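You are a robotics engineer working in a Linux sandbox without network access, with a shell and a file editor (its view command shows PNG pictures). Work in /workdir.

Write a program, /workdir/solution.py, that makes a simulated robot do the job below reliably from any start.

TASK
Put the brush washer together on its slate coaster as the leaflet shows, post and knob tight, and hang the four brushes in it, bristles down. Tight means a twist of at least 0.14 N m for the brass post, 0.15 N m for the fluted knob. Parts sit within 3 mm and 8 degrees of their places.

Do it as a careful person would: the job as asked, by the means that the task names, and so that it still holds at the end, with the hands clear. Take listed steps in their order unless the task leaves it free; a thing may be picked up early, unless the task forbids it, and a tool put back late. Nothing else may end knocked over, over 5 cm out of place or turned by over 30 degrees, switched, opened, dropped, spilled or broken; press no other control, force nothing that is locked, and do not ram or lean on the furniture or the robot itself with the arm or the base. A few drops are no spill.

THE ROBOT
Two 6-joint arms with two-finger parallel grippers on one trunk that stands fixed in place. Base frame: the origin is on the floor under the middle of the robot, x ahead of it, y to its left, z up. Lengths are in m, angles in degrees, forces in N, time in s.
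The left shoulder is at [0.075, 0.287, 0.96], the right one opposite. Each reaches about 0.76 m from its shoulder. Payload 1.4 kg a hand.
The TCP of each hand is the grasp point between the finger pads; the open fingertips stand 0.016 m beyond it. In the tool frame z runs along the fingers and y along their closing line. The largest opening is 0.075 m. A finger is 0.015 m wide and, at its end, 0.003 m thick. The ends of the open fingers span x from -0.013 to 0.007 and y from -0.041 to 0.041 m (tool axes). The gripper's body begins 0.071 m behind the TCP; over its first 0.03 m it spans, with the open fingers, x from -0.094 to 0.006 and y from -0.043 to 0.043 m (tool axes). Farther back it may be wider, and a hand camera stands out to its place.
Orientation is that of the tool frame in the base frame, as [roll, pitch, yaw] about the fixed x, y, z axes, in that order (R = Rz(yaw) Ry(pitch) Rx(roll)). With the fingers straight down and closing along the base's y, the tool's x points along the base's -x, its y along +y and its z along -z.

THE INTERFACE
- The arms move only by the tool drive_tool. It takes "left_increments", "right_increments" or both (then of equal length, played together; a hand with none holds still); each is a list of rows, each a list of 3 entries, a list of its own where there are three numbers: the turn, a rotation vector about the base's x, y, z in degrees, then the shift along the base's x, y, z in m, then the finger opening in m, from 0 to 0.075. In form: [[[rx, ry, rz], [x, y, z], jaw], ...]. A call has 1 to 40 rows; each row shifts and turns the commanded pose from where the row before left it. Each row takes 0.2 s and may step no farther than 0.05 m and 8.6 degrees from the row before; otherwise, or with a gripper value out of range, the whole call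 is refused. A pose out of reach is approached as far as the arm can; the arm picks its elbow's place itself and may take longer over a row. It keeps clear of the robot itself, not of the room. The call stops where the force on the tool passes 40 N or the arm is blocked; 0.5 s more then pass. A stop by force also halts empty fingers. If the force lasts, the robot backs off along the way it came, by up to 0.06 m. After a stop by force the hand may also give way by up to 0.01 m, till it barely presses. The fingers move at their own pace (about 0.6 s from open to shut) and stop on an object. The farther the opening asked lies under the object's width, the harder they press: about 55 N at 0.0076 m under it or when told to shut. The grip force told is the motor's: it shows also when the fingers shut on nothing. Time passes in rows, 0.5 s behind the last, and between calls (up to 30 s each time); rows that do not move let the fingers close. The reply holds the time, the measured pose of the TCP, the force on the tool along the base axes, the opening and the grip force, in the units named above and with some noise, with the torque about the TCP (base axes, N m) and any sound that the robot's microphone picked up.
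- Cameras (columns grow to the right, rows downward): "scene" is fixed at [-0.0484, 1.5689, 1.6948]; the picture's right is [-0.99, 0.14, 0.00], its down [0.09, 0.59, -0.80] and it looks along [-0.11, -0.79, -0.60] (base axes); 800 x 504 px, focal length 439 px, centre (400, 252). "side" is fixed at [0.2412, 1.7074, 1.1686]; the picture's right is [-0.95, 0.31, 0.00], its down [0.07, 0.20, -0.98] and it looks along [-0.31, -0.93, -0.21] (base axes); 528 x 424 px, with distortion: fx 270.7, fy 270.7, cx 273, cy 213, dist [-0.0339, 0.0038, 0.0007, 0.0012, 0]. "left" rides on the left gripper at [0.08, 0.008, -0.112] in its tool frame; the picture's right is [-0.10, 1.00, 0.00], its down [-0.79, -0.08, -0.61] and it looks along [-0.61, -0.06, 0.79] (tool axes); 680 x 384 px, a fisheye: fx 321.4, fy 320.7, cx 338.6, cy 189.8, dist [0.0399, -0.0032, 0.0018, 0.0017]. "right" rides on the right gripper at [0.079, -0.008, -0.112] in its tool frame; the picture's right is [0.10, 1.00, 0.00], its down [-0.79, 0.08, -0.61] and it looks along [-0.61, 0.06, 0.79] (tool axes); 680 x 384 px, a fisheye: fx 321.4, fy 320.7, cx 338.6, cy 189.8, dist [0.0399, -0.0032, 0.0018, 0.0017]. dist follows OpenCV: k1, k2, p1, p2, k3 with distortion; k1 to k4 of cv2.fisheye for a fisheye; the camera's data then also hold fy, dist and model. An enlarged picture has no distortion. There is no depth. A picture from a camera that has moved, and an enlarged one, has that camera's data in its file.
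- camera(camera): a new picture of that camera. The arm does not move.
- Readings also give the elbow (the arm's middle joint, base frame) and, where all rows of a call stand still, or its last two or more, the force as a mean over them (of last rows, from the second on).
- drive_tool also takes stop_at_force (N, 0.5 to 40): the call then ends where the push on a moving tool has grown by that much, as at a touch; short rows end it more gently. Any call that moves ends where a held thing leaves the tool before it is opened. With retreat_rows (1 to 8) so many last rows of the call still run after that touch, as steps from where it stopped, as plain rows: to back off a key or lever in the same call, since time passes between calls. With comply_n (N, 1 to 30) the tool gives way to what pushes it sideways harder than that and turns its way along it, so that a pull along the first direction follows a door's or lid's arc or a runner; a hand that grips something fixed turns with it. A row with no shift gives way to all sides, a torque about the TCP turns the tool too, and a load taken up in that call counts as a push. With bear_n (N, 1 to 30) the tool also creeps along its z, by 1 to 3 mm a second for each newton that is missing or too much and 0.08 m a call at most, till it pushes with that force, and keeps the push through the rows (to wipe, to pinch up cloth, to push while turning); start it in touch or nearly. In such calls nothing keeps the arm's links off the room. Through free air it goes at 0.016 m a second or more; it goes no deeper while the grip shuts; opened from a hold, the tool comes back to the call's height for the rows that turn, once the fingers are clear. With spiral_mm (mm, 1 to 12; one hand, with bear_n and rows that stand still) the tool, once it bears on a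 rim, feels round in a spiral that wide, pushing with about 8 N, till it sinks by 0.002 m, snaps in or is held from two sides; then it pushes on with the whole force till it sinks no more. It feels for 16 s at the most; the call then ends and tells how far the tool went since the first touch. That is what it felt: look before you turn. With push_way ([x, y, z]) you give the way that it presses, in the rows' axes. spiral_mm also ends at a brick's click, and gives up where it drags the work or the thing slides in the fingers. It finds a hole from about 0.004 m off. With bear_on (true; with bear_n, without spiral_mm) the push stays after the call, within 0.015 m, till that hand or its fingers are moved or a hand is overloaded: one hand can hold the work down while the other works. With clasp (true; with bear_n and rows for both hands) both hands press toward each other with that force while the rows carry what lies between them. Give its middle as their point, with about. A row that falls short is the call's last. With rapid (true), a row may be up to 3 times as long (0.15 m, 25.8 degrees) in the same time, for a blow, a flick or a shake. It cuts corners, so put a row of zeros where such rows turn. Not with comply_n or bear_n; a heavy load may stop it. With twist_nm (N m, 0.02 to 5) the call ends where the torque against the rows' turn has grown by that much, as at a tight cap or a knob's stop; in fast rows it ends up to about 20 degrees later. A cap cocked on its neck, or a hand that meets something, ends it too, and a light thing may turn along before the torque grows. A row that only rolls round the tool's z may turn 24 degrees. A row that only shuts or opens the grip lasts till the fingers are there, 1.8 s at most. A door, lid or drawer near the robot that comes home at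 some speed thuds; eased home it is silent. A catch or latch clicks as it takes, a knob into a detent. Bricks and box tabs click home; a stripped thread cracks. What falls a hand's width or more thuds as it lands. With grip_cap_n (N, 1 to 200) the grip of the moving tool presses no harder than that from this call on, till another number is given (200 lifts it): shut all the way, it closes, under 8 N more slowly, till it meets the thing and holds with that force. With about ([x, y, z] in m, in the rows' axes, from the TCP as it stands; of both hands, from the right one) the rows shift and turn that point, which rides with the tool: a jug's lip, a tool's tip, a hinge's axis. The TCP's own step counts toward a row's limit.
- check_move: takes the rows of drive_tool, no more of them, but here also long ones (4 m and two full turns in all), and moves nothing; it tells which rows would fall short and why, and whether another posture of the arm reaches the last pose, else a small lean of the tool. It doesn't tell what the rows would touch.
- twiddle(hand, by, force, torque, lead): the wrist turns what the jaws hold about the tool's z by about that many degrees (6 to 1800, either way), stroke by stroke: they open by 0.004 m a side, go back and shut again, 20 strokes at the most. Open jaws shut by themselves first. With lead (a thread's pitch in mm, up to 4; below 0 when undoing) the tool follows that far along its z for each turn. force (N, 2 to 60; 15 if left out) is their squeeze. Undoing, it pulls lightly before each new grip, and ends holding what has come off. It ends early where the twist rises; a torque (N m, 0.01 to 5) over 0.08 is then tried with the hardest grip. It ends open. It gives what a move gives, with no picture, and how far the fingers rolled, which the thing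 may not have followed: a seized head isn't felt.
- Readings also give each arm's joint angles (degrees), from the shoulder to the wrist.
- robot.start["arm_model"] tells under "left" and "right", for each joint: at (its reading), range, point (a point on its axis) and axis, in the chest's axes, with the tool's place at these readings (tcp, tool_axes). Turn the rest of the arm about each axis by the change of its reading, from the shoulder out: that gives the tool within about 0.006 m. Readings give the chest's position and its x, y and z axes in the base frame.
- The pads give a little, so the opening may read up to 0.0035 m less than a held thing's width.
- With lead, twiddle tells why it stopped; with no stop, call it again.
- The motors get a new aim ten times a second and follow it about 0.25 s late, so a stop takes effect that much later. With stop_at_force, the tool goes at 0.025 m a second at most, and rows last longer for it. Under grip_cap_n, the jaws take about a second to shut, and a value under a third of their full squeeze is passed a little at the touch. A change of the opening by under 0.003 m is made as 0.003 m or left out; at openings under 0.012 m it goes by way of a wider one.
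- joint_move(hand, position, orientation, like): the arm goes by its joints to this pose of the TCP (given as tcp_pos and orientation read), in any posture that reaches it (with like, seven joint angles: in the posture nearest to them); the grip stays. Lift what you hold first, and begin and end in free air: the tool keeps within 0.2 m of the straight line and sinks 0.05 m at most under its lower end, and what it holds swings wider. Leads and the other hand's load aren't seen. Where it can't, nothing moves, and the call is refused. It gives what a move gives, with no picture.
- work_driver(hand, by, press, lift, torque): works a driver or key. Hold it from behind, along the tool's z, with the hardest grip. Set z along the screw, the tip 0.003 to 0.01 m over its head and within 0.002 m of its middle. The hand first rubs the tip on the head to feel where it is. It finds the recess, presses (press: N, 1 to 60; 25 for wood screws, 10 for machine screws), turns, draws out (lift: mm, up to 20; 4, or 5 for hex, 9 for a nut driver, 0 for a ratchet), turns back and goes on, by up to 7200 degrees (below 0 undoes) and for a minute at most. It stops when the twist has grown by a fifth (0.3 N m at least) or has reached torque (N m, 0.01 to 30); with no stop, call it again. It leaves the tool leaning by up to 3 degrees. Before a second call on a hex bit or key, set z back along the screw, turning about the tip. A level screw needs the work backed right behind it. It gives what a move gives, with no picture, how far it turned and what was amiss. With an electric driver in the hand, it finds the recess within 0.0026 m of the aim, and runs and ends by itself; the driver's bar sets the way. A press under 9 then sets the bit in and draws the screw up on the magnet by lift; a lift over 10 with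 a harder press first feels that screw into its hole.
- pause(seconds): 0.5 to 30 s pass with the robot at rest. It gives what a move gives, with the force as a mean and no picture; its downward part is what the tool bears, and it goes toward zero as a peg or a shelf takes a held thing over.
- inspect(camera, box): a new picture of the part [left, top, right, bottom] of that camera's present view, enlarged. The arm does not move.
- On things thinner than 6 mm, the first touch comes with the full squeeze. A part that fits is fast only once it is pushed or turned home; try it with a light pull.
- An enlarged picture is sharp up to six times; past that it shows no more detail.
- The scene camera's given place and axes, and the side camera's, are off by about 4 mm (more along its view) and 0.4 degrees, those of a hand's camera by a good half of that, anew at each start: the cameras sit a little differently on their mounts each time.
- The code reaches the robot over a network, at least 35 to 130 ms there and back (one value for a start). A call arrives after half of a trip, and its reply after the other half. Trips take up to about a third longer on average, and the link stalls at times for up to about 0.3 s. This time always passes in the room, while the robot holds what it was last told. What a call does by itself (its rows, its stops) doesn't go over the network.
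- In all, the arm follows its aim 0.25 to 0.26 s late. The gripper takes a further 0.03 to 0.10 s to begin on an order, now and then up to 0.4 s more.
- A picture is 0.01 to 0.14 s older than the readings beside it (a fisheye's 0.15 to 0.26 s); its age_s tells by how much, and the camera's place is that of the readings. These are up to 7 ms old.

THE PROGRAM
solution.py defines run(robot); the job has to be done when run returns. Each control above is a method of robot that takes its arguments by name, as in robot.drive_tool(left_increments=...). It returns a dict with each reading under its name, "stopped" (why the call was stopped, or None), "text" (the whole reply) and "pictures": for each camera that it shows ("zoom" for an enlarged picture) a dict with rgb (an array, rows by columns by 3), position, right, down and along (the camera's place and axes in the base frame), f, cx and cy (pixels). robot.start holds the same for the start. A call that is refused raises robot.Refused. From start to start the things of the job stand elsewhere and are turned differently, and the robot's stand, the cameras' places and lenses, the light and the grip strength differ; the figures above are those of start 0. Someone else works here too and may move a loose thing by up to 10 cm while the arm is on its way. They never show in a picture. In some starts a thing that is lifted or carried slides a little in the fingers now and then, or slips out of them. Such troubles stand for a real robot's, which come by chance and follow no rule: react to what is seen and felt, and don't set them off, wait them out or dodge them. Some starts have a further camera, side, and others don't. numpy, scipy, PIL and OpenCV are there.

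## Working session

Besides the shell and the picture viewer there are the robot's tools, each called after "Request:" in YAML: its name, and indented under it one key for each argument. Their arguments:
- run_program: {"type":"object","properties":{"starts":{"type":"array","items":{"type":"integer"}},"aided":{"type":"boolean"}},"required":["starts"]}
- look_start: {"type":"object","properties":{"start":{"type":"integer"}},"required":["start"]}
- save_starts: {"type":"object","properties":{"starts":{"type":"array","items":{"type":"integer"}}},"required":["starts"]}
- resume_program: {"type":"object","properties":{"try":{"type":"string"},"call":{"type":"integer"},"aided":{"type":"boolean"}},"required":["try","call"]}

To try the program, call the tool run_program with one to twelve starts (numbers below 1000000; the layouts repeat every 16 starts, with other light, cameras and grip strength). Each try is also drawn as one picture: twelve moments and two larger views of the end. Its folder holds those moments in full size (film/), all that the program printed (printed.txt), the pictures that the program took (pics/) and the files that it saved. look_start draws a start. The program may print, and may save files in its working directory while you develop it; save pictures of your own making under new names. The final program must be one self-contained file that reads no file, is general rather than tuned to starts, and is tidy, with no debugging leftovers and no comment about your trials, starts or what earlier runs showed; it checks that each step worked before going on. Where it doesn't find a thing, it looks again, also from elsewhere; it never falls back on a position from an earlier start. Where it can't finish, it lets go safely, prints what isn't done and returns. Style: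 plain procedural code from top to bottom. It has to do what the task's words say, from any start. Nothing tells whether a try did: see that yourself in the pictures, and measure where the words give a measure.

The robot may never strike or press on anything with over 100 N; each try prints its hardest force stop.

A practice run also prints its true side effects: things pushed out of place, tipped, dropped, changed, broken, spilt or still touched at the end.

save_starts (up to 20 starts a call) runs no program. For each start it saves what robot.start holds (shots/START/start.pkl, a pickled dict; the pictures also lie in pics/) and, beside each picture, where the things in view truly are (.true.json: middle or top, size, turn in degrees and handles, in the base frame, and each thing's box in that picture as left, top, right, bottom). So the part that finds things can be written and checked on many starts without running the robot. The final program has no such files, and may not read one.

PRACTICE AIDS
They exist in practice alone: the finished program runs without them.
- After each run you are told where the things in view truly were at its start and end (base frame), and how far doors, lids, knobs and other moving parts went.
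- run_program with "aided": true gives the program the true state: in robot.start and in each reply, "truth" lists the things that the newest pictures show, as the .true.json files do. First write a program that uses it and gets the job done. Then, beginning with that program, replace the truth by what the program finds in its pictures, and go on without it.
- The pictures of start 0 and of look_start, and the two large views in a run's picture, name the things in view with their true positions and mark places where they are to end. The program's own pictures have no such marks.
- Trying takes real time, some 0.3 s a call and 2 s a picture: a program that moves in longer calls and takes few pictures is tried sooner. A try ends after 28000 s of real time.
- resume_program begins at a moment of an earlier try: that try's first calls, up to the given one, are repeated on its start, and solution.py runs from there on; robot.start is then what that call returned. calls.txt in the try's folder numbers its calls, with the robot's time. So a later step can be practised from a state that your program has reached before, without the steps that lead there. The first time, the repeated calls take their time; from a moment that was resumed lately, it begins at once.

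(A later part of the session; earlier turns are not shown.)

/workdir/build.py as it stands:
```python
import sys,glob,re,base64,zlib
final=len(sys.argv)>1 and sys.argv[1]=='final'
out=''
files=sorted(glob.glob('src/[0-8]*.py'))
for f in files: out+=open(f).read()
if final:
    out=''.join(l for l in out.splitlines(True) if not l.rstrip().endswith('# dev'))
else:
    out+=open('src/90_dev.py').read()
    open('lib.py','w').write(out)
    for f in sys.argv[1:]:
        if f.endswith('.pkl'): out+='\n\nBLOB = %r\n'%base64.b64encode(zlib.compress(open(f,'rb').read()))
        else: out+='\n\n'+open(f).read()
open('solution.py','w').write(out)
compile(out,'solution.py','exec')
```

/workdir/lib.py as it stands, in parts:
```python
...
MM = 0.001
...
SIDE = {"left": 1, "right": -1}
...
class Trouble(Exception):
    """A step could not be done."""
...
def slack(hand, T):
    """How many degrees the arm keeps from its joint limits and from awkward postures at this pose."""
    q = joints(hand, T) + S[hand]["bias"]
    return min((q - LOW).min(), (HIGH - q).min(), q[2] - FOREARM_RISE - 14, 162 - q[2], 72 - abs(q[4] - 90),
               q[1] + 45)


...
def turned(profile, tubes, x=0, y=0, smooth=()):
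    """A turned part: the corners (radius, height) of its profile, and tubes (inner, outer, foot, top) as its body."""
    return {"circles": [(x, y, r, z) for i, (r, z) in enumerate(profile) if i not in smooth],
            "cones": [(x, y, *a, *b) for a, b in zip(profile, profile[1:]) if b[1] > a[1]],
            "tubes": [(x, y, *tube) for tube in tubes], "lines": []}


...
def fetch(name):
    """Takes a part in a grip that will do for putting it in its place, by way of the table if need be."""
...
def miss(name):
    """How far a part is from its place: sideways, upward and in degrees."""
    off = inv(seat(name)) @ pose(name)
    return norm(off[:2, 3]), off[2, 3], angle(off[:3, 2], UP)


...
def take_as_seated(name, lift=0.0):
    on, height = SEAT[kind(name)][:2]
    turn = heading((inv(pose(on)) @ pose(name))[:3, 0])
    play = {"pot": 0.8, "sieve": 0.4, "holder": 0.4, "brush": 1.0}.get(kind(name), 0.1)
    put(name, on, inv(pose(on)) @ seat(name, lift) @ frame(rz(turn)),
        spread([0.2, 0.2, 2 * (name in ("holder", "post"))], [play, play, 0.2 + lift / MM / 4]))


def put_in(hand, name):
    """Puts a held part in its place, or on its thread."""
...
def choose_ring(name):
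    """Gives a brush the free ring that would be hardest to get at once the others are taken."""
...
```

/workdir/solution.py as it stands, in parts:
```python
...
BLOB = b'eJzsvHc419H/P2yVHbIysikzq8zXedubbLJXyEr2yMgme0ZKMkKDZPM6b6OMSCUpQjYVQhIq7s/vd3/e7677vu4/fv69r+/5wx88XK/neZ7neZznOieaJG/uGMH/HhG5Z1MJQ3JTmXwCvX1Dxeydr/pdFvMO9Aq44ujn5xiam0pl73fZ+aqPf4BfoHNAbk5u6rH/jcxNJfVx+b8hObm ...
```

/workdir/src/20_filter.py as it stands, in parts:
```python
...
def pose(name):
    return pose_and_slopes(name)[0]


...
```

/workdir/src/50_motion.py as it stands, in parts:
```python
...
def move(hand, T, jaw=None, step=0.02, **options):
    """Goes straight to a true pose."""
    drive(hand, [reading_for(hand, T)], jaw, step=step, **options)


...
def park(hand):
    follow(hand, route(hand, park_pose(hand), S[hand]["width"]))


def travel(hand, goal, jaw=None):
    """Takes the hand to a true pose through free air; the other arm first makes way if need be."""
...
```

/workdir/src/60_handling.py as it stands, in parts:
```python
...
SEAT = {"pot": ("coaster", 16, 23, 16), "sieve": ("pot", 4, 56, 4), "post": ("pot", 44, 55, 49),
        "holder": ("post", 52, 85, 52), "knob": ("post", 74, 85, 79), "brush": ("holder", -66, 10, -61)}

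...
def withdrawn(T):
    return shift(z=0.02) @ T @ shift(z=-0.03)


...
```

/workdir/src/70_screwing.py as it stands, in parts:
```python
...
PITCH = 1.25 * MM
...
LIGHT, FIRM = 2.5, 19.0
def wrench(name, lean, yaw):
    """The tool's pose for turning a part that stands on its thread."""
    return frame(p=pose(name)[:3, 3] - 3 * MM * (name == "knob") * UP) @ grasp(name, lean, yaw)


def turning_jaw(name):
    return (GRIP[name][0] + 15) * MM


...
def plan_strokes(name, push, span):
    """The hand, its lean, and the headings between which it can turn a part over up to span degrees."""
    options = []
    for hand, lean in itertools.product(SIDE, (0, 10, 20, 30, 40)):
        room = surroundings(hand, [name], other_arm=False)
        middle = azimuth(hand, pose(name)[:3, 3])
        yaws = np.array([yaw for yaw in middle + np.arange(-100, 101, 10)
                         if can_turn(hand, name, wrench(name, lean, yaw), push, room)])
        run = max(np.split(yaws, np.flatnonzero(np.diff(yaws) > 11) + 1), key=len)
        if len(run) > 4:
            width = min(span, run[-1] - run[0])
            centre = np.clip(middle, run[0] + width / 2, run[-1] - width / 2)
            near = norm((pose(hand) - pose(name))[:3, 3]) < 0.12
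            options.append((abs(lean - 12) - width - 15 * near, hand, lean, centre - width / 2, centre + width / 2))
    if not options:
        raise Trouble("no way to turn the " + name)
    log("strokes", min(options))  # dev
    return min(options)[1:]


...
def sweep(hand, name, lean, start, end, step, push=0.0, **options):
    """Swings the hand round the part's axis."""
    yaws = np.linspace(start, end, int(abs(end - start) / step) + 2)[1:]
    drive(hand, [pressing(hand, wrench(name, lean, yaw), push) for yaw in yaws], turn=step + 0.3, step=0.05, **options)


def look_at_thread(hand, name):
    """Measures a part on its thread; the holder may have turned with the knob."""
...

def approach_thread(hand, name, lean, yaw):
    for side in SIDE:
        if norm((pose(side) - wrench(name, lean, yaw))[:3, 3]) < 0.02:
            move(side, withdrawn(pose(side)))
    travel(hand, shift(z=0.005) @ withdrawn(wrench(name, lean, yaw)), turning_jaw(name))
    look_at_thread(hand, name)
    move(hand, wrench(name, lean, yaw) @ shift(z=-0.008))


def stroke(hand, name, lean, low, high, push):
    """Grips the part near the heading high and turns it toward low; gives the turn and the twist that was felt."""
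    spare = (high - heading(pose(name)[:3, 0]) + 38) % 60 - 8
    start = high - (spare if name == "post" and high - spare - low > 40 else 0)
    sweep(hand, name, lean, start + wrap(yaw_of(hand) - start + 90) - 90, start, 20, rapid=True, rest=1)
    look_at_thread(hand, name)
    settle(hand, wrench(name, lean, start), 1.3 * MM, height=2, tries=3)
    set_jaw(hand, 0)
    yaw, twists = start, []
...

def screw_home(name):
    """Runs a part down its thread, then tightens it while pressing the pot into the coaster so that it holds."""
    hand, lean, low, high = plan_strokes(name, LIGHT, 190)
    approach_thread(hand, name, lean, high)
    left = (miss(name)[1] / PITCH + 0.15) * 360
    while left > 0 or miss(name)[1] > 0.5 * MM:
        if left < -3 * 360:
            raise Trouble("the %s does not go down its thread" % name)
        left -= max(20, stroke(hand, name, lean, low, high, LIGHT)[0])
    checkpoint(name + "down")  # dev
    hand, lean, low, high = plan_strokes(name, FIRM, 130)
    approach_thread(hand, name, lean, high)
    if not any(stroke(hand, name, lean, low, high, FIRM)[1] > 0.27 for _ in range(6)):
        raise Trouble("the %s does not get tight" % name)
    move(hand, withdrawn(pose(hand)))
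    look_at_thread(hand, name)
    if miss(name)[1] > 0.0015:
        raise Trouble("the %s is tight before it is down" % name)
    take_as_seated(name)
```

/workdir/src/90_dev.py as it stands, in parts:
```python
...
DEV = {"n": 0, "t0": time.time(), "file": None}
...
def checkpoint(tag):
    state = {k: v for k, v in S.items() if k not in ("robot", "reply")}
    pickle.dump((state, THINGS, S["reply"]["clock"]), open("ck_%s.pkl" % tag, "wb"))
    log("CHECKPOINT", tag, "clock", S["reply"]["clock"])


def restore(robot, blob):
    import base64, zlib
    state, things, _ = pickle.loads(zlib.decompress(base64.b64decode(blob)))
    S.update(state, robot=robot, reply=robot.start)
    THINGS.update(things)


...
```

```bash
cd /workdir && ./lg 018_start4 "zzz" 200 | cut -c1-200
```

```text
[ 271| 3] strokes (-203, 'left', 10, (-136.586), (53.413))
[ 274| 8] fit001 left x3.0 sur 12 post 0.87/468 d1.6mm 0.2deg | pot 0.93/793 d1.6mm 0.1deg | coaster 0.84/594 d1.6mm 0.1deg
[ 274| 8] truth: post [-1. 0. 0.] z800 tilt 0/0 yaw -15.0 | pot [-1. 0. -0.] z756 tilt 0/0 yaw -139.0 | coaster [-1. 1. 0.] z740 tilt 0/0 yaw -43.0
[ 277| 12] fit002 left x2.0 sur 5 post 0.94/470 d0.5mm 0.2deg | pot 0.92/641 d0.5mm 0.1deg | coaster 0.84/650 d0.6mm 0.1deg
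[ 277| 12] truth: post [-1. -0. 0.] z800 tilt 0/0 yaw -15.0 | pot [-1. 0. -0.] z756 tilt 0/0 yaw -139.0 | coaster [-1. 1. 0.] z740 tilt 0/0 yaw -43.0
[ 287| 29] stroke 181 push 2.5 twist [0.25] h 0.00 knob 171/0/740 holder 165/0/740 brass 164/0/800 pot 41/0/756 coaster -43/0/740
[ 287| 29] CHECKPOINT postdown clock 286.7
[ 287| 30] strokes (-143, 'left', 10, (-101.591), (28.408))
[ 295| 38] fit003 left x3.0 sur 7 post 0.86/459 d1.5mm 0.3deg | pot 0.92/776 d1.6mm 0.1deg | coaster 0.84/606 d0.7mm 0.1deg
[ 295| 38] truth: post [-0. 0. 0.] z800 tilt 0/0 yaw 164.0 | pot [-0. 0. -0.] z756 tilt 0/0 yaw 41.0 | coaster [-1. 1. 0.] z740 tilt 0/0 yaw -43.0
[ 298| 43] fit004 left x2.0 sur 4 post 0.93/477 d1.5mm 0.1deg | pot 0.92/658 d1.5mm 0.1deg | coaster 0.84/621 d1.6mm 0.1deg
[ 298| 43] truth: post [-0. -0. 0.] z800 tilt 0/0 yaw 164.0 | pot [-0. -0. -0.] z756 tilt 0/0 yaw 41.0 | coaster [-1. 1. 0.] z740 tilt 0/0 yaw -43.0
[ 312| 67] stroke 86 push 19.0 twist [0.45, 0.39, 0.4, 0.42, 0.41] h -0.04 knob 171/0/740 holder 165/0/740 brass 81/0/800 pot -32/0/756 coaster -44/0/740
[ 314| 70] fit005 left x3.0 sur 8 post 0.89/484 d1.6mm 0.0deg | pot 0.92/796 d1.3mm 0.0deg | coaster 0.87/511 d1.5mm 0.1deg
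[ 314| 70] truth: post [-0. 0. 0.] z800 tilt 0/0 yaw 81.0 | pot [-0. 0. -0.] z756 tilt 0/0 yaw -32.0 | coaster [-1. 1. 0.] z740 tilt 0/0 yaw -44.0
[ 314| 70] CHECKPOINT posttight clock 313.6
[ 314| 71] plan holder ((0.009), 'left', 20, (208.274)) ((0.009), 'left', 20, (208.274))
[ 319| 77] fit006 left x3.9 sur 5 holder 0.92/961 d2.2mm 0.4deg
[ 319| 77] truth: holder [-0. 2. 0.] z740 tilt 0/0 yaw 165.0
[ 320| 80] fit007 left x3.4 sur 2 holder 0.90/1054 d1.8mm 0.2deg
[ 320| 80] truth: holder [-0. 2. 0.] z740 tilt 0/0 yaw 165.0
[ 324| 83] gripped holder 0.020 [-0.18 -0.18 0.19 0.39 0.63 0.38]
[ 325| 87] fit008 left x2.9 sur 0 holder 0.92/813 d1.2mm 0.3deg
[ 325| 87] truth: holder [1. 0. 1.] z777 tilt 0/1 yaw 166.0
[ 330| 96] fit009 left x3.0 sur 2 holder 0.93/822 d0.1mm 0.1deg
[ 330| 96] truth: holder [-1. 0. -0.] z908 tilt 0/0 yaw 119.0
[ 330| 98] fit010 left x2.8 sur 3 holder 0.94/788 d0.1mm 0.0deg | post 0.92/363 d1.0mm 0.1deg | pot 0.91/389 d1.1mm 0.1deg
[ 330| 98] truth: holder [-0. 0. -0.] z908 tilt 0/0 yaw 119.0 | post [-0. 0. 0.] z800 tilt 0/0 yaw 81.0 | pot [ 0. 0. -0.] z756 tilt 0/0 yaw -32.0
[ 332| 100] step 45.0 [ 0.59 1.54 43.65] 0.4 lag [ 2.09 2.35 -1.3 ] [-0.1, -0.6, 0.9]
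[ 332| 101] step 41.0 [ 0.51 0.37 41.62] 0.3 lag [ 2.65 1.98 -1.94] [-2.1, 0.3, 0.6]
[ 332| 102] fit011 left x2.8 sur 7 holder 0.94/788 d0.0mm 0.1deg | post 0.92/331 d1.8mm 0.0deg | pot 0.94/458 d1.8mm 0.1deg
[ 332| 102] truth: holder [ 0. -0. -1.] z894 tilt 0/0 yaw 119.0 | post [-0. 1. 0.] z800 tilt 0/0 yaw 81.0 | pot [ 0. 0. -0.] z756 tilt 0/0 yaw -32.0
[ 334| 104] step 38.0 [-1.31 -0.76 39.53] 0.0 lag [ 1.56 2.34 -3.29] [-1.0, -1.4, 1.2]
[ 334| 105] step 36.0 [ 0.4 0.49 35.58] 0.3 lag [ 2.2 2.47 -2.83] [2.4, -1.6, 0.9]
[ 334| 106] fit012 left x2.8 sur 4 holder 0.92/788 d0.1mm 0.1deg | post 0.91/316 d0.3mm 0.1deg | pot 0.93/492 d0.2mm 0.1deg
[ 334| 106] truth: holder [ 0. 1. -1.] z887 tilt 0/0 yaw 119.0 | post [-0. 1. 0.] z800 tilt 0/0 yaw 81.0 | pot [ 0. 0. -0.] z756 tilt 0/0 yaw -32.0
[ 335| 108] step 35.0 [ 0.4 0.06 34.89] 0.2 lag [ 2.13 1.37 -2.46] [0.4, 0.2, 0.4]
[ 335| 110] fit013 left x2.8 sur 3 holder 0.92/787 d0.0mm 0.1deg | post 0.91/316 d0.2mm 0.0deg | pot 0.93/493 d0.2mm 0.1deg
[ 335| 110] truth: holder [-0. 0. -0.] z887 tilt 0/0 yaw 119.0 | post [-0. 1. 0.] z800 tilt 0/0 yaw 81.0 | pot [ 0. 0. -0.] z756 tilt 0/0 yaw -32.0
[ 336| 112] step 35.0 [ 0.15 0.35 34.5 ] 0.3 lag [ 2.45 1.02 -1.66] [-0.8, 1.4, 0.2]
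[ 336| 114] fit014 left x2.8 sur 3 holder 0.93/788 d0.0mm 0.1deg | post 0.90/313 d0.4mm 0.0deg | pot 0.93/494 d0.4mm 0.1deg
[ 336| 114] truth: holder [-1. 0. -1.] z886 tilt 0/0 yaw 119.0 | post [-0. 1. 0.] z800 tilt 0/0 yaw 81.0 | pot [ 0. 0. -0.] z756 tilt 0/0 yaw -32.0
[ 337| 115] step 35.0 [ 0.62 0.27 34.23] 0.3 lag [ 2.91 0.06 -0.57] [-0.5, 1.7, -0.7]
[ 337| 116] fit015 left x2.8 sur 5 holder 0.92/787 d0.0mm 0.1deg | post 0.90/313 d0.5mm 0.0deg | pot 0.93/501 d0.5mm 0.0deg
[ 337| 116] truth: holder [-1. 0. -0.] z886 tilt 0/0 yaw 119.0 | post [-0. 0. 0.] z800 tilt 0/0 yaw 81.0 | pot [ 0. 0. -0.] z756 tilt 0/0 yaw -32.0
[ 338| 118] step 30.0 [-0.81 -1.04 32.68] 0.2 lag [ 1.65 0.39 -3.16] [-1.8, 1.5, -0.3]
[ 339| 119] step 19.7 [-0.11 -0.17 19.95] 0.2 lag [ 1.57 0.55 -3.48] [0.0, 0.4, 1.0]
[ 340| 121] step 9.3 [-0.36 0.33 8.45] 0.1 lag [ 1.75 1.18 -2.6 ] [-2.7, 3.3, 0.9]
[ 341| 122] step -1.0 [-0.14 0.55 -0.67] 0.1 lag [ 2.29 1.62 -2.94] [-0.2, -1.3, 1.3]
[ 342| 123] step -1.0 [ 0.15 0.02 -0.36] 0.1 lag [ 2.35 1.45 -3.57] [0.1, 0.5, 0.8]
[ 342| 125] fit016 left x2.8 sur 2 holder 0.92/751 d0.1mm 0.2deg | post 0.89/276 d0.7mm 0.1deg | pot 0.95/593 d0.7mm 0.0deg
[ 342| 125] truth: holder [-0. 1. -0.] z852 tilt 1/0 yaw 120.0 | post [-0. 1. 0.] z800 tilt 0/0 yaw 81.0 | pot [ 0. 0. -0.] z756 tilt 0/0 yaw -32.0
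[ 345| 130] fit017 left x3.5 sur 5 holder 0.86/947 d2.3mm 0.8deg | post 0.78/234 d1.4mm 0.1deg | pot 0.91/529 d1.2mm 0.1deg
[ 345| 130] truth: holder [-0. 0. -1.] z852 tilt 0/0 yaw 120.0 | post [-0. 1. 0.] z800 tilt 0/0 yaw 81.0 | pot [ 0. 0. -0.] z756 tilt 0/0 yaw -32.0
[ 345| 130] placed holder True (0.000, (-0.000), 0.252)
[ 345| 130] CHECKPOINT holder clock 344.7
[ 345| 131] plan knob ((2.255), 'right', 35, (217.424)) ((2.255), 'right', 35, (217.424))
[ 354| 139] fit018 right x4.9 sur 4 knob 0.89/320 d5.4mm 0.3deg
[ 354| 139] truth: knob [ 1. -1. 0.] z740 tilt 0/0 yaw 171.0
[ 355| 142] fit019 right x5.7 sur 3 knob 0.82/421 d3.6mm 0.2deg
[ 355| 142] truth: knob [ 1. -1. 0.] z740 tilt 0/0 yaw 171.0
[ 359| 145] gripped knob 0.025 [-0.05 0.57 -0.16 0.18 -1.29 -0.23]
[ 360| 148] fit020 right x5.7 sur 0 knob 0.92/355 d1.3mm 0.1deg
[ 360| 148] truth: knob [ 1. -2. 0.] z772 tilt 1/1 yaw 171.0
[ 364| 155] fit021 right x5.8 sur 0 knob 0.87/357 d0.2mm 0.0deg
[ 364| 155] truth: knob [0. 3. 3.] z898 tilt 1/1 yaw -165.0
[ 364| 157] fit022 right x2.8 sur 3 knob 0.88/255 d0.3mm 0.0deg | pot 0.68/304 d5.1mm 0.5deg
[ 364| 157] truth: knob [-0. 0. -0.] z898 tilt 1/1 yaw -165.0 | pot [ 0. 0. -0.] z756 tilt 0/0 yaw -32.0
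[ 366| 158] step 23.0 [ 1.57 1.54 22.65] 0.2 lag [0.68 1.87 3.8 ] [-3.2, -5.0, -1.3]
[ 367| 159] step 19.0 [ 1.04 -0.71 22.24] 0.4 lag [0.52 0.88 0.57] [1.1, 1.1, 1.5]
[ 367| 161] fit023 right x2.8 sur 1 knob 0.88/255 d0.2mm 0.0deg | pot 0.99/181 d0.9mm 0.1deg
[ 367| 161] truth: knob [-0. 1. -0.] z896 tilt 1/1 yaw -165.0 | pot [ 0. 0. -0.] z756 tilt 0/0 yaw -32.0
[ 368| 162] step 16.0 [ 0.95 -0.83 18.49] 0.5 lag [ 0.91 0.12 -2.03] [0.3, 0.1, 0.7]
[ 368| 163] step 14.0 [ 0.3 0.26 13.4 ] 0.0 lag [ 1.24 -0.14 -1.28] [-1.5, -1.9, -0.3]
[ 368| 164] fit024 right x2.8 sur 2 knob 0.84/255 d0.1mm 0.0deg | pot 0.97/245 d1.2mm 0.0deg | coaster 1.00/34 d1.3mm 0.1deg
[ 368| 164] truth: knob [ 0. 0. -0.] z887 tilt 0/1 yaw -164.0 | pot [ 0. 0. -0.] z756 tilt 0/0 yaw -32.0 | coaster [-1. 1. 0.] z740 tilt 0/0 yaw -44.0
[ 369| 166] step 13.0 [-0.25 0.23 12.33] 0.2 lag [ 1.3 0.06 -0.94] [-0.1, -0.8, -1.7]
[ 369| 168] fit025 right x2.8 sur 1 knob 0.88/255 d0.1mm 0.0deg | pot 0.97/268 d0.1mm 0.0deg | coaster 1.00/38 d0.1mm 0.0deg
[ 369| 168] truth: knob [-0. 1. -0.] z886 tilt 0/1 yaw -164.0 | pot [ 0. 0. -0.] z756 tilt 0/0 yaw -32.0 | coaster [-1. 1. 0.] z740 tilt 0/0 yaw -44.0
[ 371| 169] step 13.0 [-0.92 -0.03 11.93] 0.1 lag [0.66 1.48 0.07] [-0.2, -0.3, -0.3]
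[ 371| 170] fit026 right x2.8 sur 0 knob 0.85/255 d0.1mm 0.0deg | pot 0.97/270 d0.1mm 0.0deg | coaster 1.00/38 d0.1mm 0.0deg
[ 371| 170] truth: knob [-0. 1. -0.] z886 tilt 0/1 yaw -164.0 | pot [ 0. 0. -0.] z756 tilt 0/0 yaw -32.0 | coaster [-1. 1. 0.] z740 tilt 0/0 yaw -44.0
[ 372| 172] step 13.0 [ 0.16 -0.56 12.13] 0.1 lag [0.52 1.22 0.63] [-4.1, -5.1, -1.2]
[ 372| 173] fit027 right x2.8 sur 2 knob 0.86/255 d0.1mm 0.0deg | pot 0.97/262 d0.8mm 0.0deg | coaster 1.00/36 d0.9mm 0.1deg
[ 372| 173] truth: knob [ 0. 0. -0.] z886 tilt 0/1 yaw -164.0 | pot [ 0. 0. -0.] z756 tilt 0/0 yaw -32.0 | coaster [-1. 1. 0.] z740 tilt 0/0 yaw -44.0
[ 373| 175] step 8.0 [-0.53 -2. 10.38] 0.2 lag [-1.49 1.1 -1.82] [0.7, 1.6, 3.9]
[ 373| 177] step 4.0 [ 1.27 -0.45 7.42] 0.3 lag [-1.2 -0.16 -5.11] [5.1, 3.7, 3.6]
[ 374| 179] step 4.0 [ 0.79 -1.33 7.15] 0.7 lag [-1.93 -1.21 -8.23] [1.0, 0.6, 4.2]
[ 374| 181] fit028 right x2.8 sur 12 knob 0.85/258 d0.3mm 1.1deg | pot 0.97/312 d1.0mm 0.0deg | coaster 1.00/39 d1.6mm 0.0deg
[ 374| 181] truth: knob [-1. -0. -0.] z881 tilt 0/0 yaw -164.0 | pot [-1. -1. -0.] z756 tilt 0/0 yaw -32.0 | coaster [-1. 1. 0.] z740 tilt 0/0 yaw -44.0
[ 376| 185] fit029 right x3.7 sur 5 knob 0.88/311 d3.5mm 0.1deg | pot 0.91/193 d1.7mm 0.2deg
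[ 376| 185] truth: knob [-1. 0. -0.] z881 tilt 0/0 yaw -164.0 | pot [-1. 0. -0.] z756 tilt 0/0 yaw -32.0
[ 376| 185] placed knob True (0.000, (0.007), 0.542)
[ 376| 185] CHECKPOINT knob clock 376.4
[ 376| 185] strokes (-203, 'right', 10, (-47.004), (142.995))
[ 380| 189] TEXT right hand out of reach, approached as far as the arm can: row 14 (row 14: joint 4 at its end (1 is at the shoulder); short by 0.005 m and 7.0 degrees)
```

```bash
cd /workdir && python3 - <<'E'
def sub(f, a, b, n=1):
    s=open(f).read(); assert a in s, (f, a); open(f,'w').write(s.replace(a,b,n))
f='src/70_screwing.py'
sub(f,'''            options.append((abs(lean - 12) - width - 15 * near, hand, lean, centre - width / 2, centre + width / 2))
''','''            free = slack(hand, withdrawn(wrench(name, lean, centre)))
            if free > 5:
                options.append((abs(lean - 12) + 3 * max(0, 20 - free) - width / 2 - 8 * near,
                                hand, lean, centre - width / 2, centre + width / 2))
''')
s=open(f).read()
a=s.index('def approach_thread'); b=s.index('def stroke')
s=s[:a]+'''def approach_thread(hand, name, lean, low, high):
    travel(hand, withdrawn(wrench(name, lean, (low + high) / 2)), turning_jaw(name))
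    look_at_thread(hand, name)
    move(hand, wrench(name, lean, (low + high) / 2))


def leave_thread(hand, name, lean, low, high):
    sweep(hand, name, lean, low, (low + high) / 2, 8)
    move(hand, withdrawn(pose(hand)))


'''+s[b:]
a=s.index('def screw_home')
s=s[:a]+'''def screw_home(name):
    """Runs a part down its thread, then tightens it while pressing the pot into the coaster so that it holds."""
    plan = plan_strokes(name, LIGHT, 190)
    approach_thread(*plan)
    left = (miss(name)[1] / PITCH + 0.1) * 360
    while left > 0 or miss(name)[1] > 0.5 * MM:
        if left < -3 * 360:
            raise Trouble("the %s does not go down its thread" % name)
        left -= max(20, stroke(*plan, FIRM if DEV.get("firm") == int(left / 190) else LIGHT)[0])
    firm_plan = plan_strokes(name, FIRM, 130)
    if firm_plan[:3] != plan[:3]:
        leave_thread(*plan)
        approach_thread(*firm_plan)
    checkpoint(name + "down")  # dev
    if not any(stroke(*firm_plan, FIRM)[1] > 0.3 for _ in range(6)):
        raise Trouble("the %s does not get tight" % name)
    leave_thread(*firm_plan)
    look_at_thread(firm_plan[0], name)
    if miss(name)[1] > 0.0015:
        raise Trouble("the %s is tight before it is down" % name)
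    take_as_seated(name)
'''
s=s.replace('''                                hand, lean, centre - width''','''                                hand, name, lean, centre - width''')
s=s.replace('"""The hand, its lean, and the headings between which it can turn a part over up to span degrees."""','"""The hand, the part, the lean, and the headings (up to span apart) between which it can be turned."""')
open(f,'w').write(s)
sub('src/60_handling.py','("post", 74, 85, 79)','("post", 74, 85, 81)')
E
cat > dev/x3.py <<'E'
def run(robot):
    restore(robot, BLOB)
    DEV["firm"] = 4
    screw_home("knob")
    checkpoint("knobtight")
    for name in ["brush %d" % i for i in range(4)]:
        choose_ring(name)
        put_in(fetch(name), name)
        checkpoint(name.replace(" ", ""))
    for hand in SIDE:
        park(hand)
E
python3 build.py dev/x3.py runs/018_start4/ck_knob.pkl; tail -3 runs/018_start4/calls.txt
```

```text
345 376.4 s drive_tool
346 376.4 s inspect
347 380.4 s drive_tool
```

Request:
resume_program:
  try: "018_start4"
  call: 346
  aided: true

```text
start 4: the program ran to its end; ended at 843 s after 358 calls; force stops 0; side effects: none; picture: runs/019_start4/film.png
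truly, at the start (base frame, m): slate coaster middle [0.385, 0.06, 0.751], turned -43.0 degrees; steel rinsing pot middle [0.331, 0.241, 0.768], turned 101.0 degrees; sieve plate middle [0.472, 0.268, 0.76], turned 76.0 degrees; brush holder middle [0.361, 0.384, 0.751], turned 165.0 degrees; wash brush middle [0.554, -0.111, 0.76], turned -92.0 degrees; wash brush middle [0.552, -0.154, 0.76], turned -92.0 degrees; wash brush middle [0.55, -0.198, 0.76], turned -92.0 degrees; wash brush middle [0.548, -0.242, 0.76], turned -92.0 degrees; brass post middle [0.522, 0.371, 0.788], turned -130.0 degrees; fluted knob middle [0.601, -0.001, 0.749], turned 171.0 degrees; post block middle [0.522, 0.371, 0.752], turned -130.0 degrees; brush rest middle [0.551, -0.176, 0.751], turned -2.0 degrees
truly, at the end (base frame, m): slate coaster middle [0.384, 0.06, 0.751], turned -44.0 degrees; steel rinsing pot middle [0.384, 0.06, 0.784], turned 128.0 degrees; sieve plate middle [0.385, 0.06, 0.78], turned 78.0 degrees; brush holder middle [0.384, 0.06, 0.863], turned -80.0 degrees; wash brush middle [0.411, 0.064, 0.872], turned -71.0 degrees; wash brush middle [0.379, 0.087, 0.872], turned -72.0 degrees; wash brush middle [0.389, 0.033, 0.872], turned -117.0 degrees; wash brush middle [0.357, 0.054, 0.872], turned -114.0 degrees; brass post middle [0.384, 0.06, 0.842], turned -122.0 degrees; fluted knob middle [0.384, 0.06, 0.883], turned -33.0 degrees; post block middle [0.515, 0.37, 0.752], turned -130.0 degrees
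```

```bash
cd /workdir && ./lg 019_start4 " fit0| fit[1-9]|truth:| step " 200 | cut -c1-200
```

```text
[ 377| 159] strokes (-93.0, 'left', 'knob', 10, (-136.600), (53.399))
[ 400| 196] stroke 190 push 2.5 twist [0.11] h 6.73 knob 6/0/881 holder 123/0/852 brass 79/0/800 pot -33/0/756 coaster -44/0/740
[ 412| 216] stroke 190 push 2.5 twist [0.07] h 6.14 knob 178/0/880 holder 123/0/852 brass 79/0/800 pot -34/0/756 coaster -44/0/740
[ 426| 243] stroke 190 push 2.5 twist [0.11] h 5.52 knob -12/0/879 holder 121/0/852 brass 77/0/800 pot -36/0/756 coaster -44/0/740
[ 439| 269] stroke 190 push 2.5 twist [0.11] h 4.82 knob 158/0/879 holder 118/0/852 brass 74/0/800 pot -39/0/756 coaster -44/0/740
[ 451| 291] stroke 190 push 2.5 twist [0.0] h 4.22 knob -31/0/878 holder 117/0/852 brass 73/0/800 pot -39/0/756 coaster -44/0/740
[ 464| 313] stroke 190 push 2.5 twist [0.14] h 3.61 knob 141/0/877 holder 114/0/852 brass 70/0/800 pot -43/0/756 coaster -44/0/740
[ 478| 336] stroke 190 push 2.5 twist [0.09] h 2.91 knob -48/0/877 holder 113/0/852 brass 69/0/800 pot -44/0/756 coaster -44/0/740
[ 501| 380] stroke 190 push 19.0 twist [0.05, 0.04, 0.05, 0.1, 0.07] h 2.23 knob 122/0/876 holder 113/0/852 brass 69/0/800 pot -44/0/756 coaster -44/0/740
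[ 515| 415] stroke 190 push 2.5 twist [0.12] h 1.56 knob -68/0/875 holder 112/0/852 brass 68/0/800 pot -44/0/756 coaster -44/0/740
[ 528| 445] stroke 190 push 2.5 twist [0.06] h 1.05 knob 103/0/875 holder 110/0/852 brass 66/0/800 pot -46/0/756 coaster -44/0/740
[ 542| 471] stroke 190 push 2.5 twist [0.02] h 0.27 knob -86/0/874 holder 110/0/852 brass 66/0/800 pot -47/0/756 coaster -44/0/740
[ 556| 498] stroke 190 push 2.5 twist [0.13] h 0.00 knob 86/0/874 holder 22/0/852 brass -21/0/800 pot -134/0/756 coaster -44/0/740
[ 556| 499] strokes (-71.0, 'left', 'knob', 10, (-101.453), (28.546))
[ 556| 499] CHECKPOINT knobdown clock 555.5
[ 575| 539] stroke 129 push 19.0 twist [0.43, 0.32, 0.41, 0.4, 0.44] h -0.09 knob -34/0/874 holder -81/0/852 brass -122/0/800 pot 127/0/756 coaster -44/0/740
[ 579| 544] CHECKPOINT knobtight clock 578.9
[ 579| 544] rings {0: (2.766), 1: (0.761), 2: (0.547), 3: (3.748)}
[ 579| 546] plan brush 0 (inf, None, None, None) ((5.431), 'right', 120, (0.000))
[ 594| 564] gripped brush 0 0.010 [-0.24 0.26 0. 0.85 -0.22 1.73]
[ 607| 587] plan brush 0 ((1.963), 'right', 75, (-0.024)) ((1.963), 'right', 75, (-0.024))
[ 615| 598] gripped brush 0 0.009 [ 0.31 -0.3 -0.22 0.15 -1.05 0.29]
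[ 644| 657] placed brush 0 True (0.000, (-0.000), 0.056)
[ 644| 657] CHECKPOINT brush0 clock 644.0
[ 644| 657] rings {0: (3.248), 1: (0.625), 2: (0.776)}
[ 644| 659] plan brush 1 (inf, None, None, None) ((5.512), 'right', 115, (0.000))
[ 660| 677] gripped brush 1 0.010 [ 0.07 -0.51 0.11 -2.45 1.12 -1.91]
[ 672| 696] plan brush 1 ((1.924), 'right', 70, (-0.002)) ((1.924), 'right', 70, (-0.002))
[ 681| 706] gripped brush 1 0.009 [ 0. 0.48 0.16 1.21 -1.56 -0.57]
[ 704| 759] placed brush 1 True (0.000, (2.431e-05), 0.755)
[ 704| 759] CHECKPOINT brush1 clock 704.2
[ 704| 759] rings {1: (0.637), 2: (0.775)}
[ 704| 761] plan brush 2 (inf, None, None, None) ((5.261), 'right', 110, (0.000))
[ 718| 779] gripped brush 2 0.009 [-0.02 0.2 -0.04 -0.29 0.13 1.06]
[ 732| 802] plan brush 2 ((1.933), 'right', 70, (0.016)) ((1.933), 'right', 70, (0.016))
[ 742| 817] gripped brush 2 0.009 [ 0.67 -0.25 -0.19 -0.18 -1.52 -1.1 ]
[ 773| 909] placed brush 2 True (0.000, (9.784e-05), 0.953)
[ 773| 909] CHECKPOINT brush2 clock 773.4
[ 773| 909] rings {1: (0.649)}
[ 773| 912] plan brush 3 (inf, None, None, None) ((5.187), 'right', 110, (0.000))
[ 787| 929] gripped brush 3 0.010 [ 0.1 0.29 -0.01 0.39 -0. -0.56]
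[ 800| 952] plan brush 3 ((1.987), 'right', 70, (-0.045)) ((1.987), 'right', 70, (-0.045))
[ 807| 963] gripped brush 3 0.009 [ 0.3 -0.34 0.04 1.18 0.6 0.89]
[ 834|1028] placed brush 3 True (0.001, (-0.000), 0.065)
[ 834|1028] CHECKPOINT brush3 clock 833.9
```

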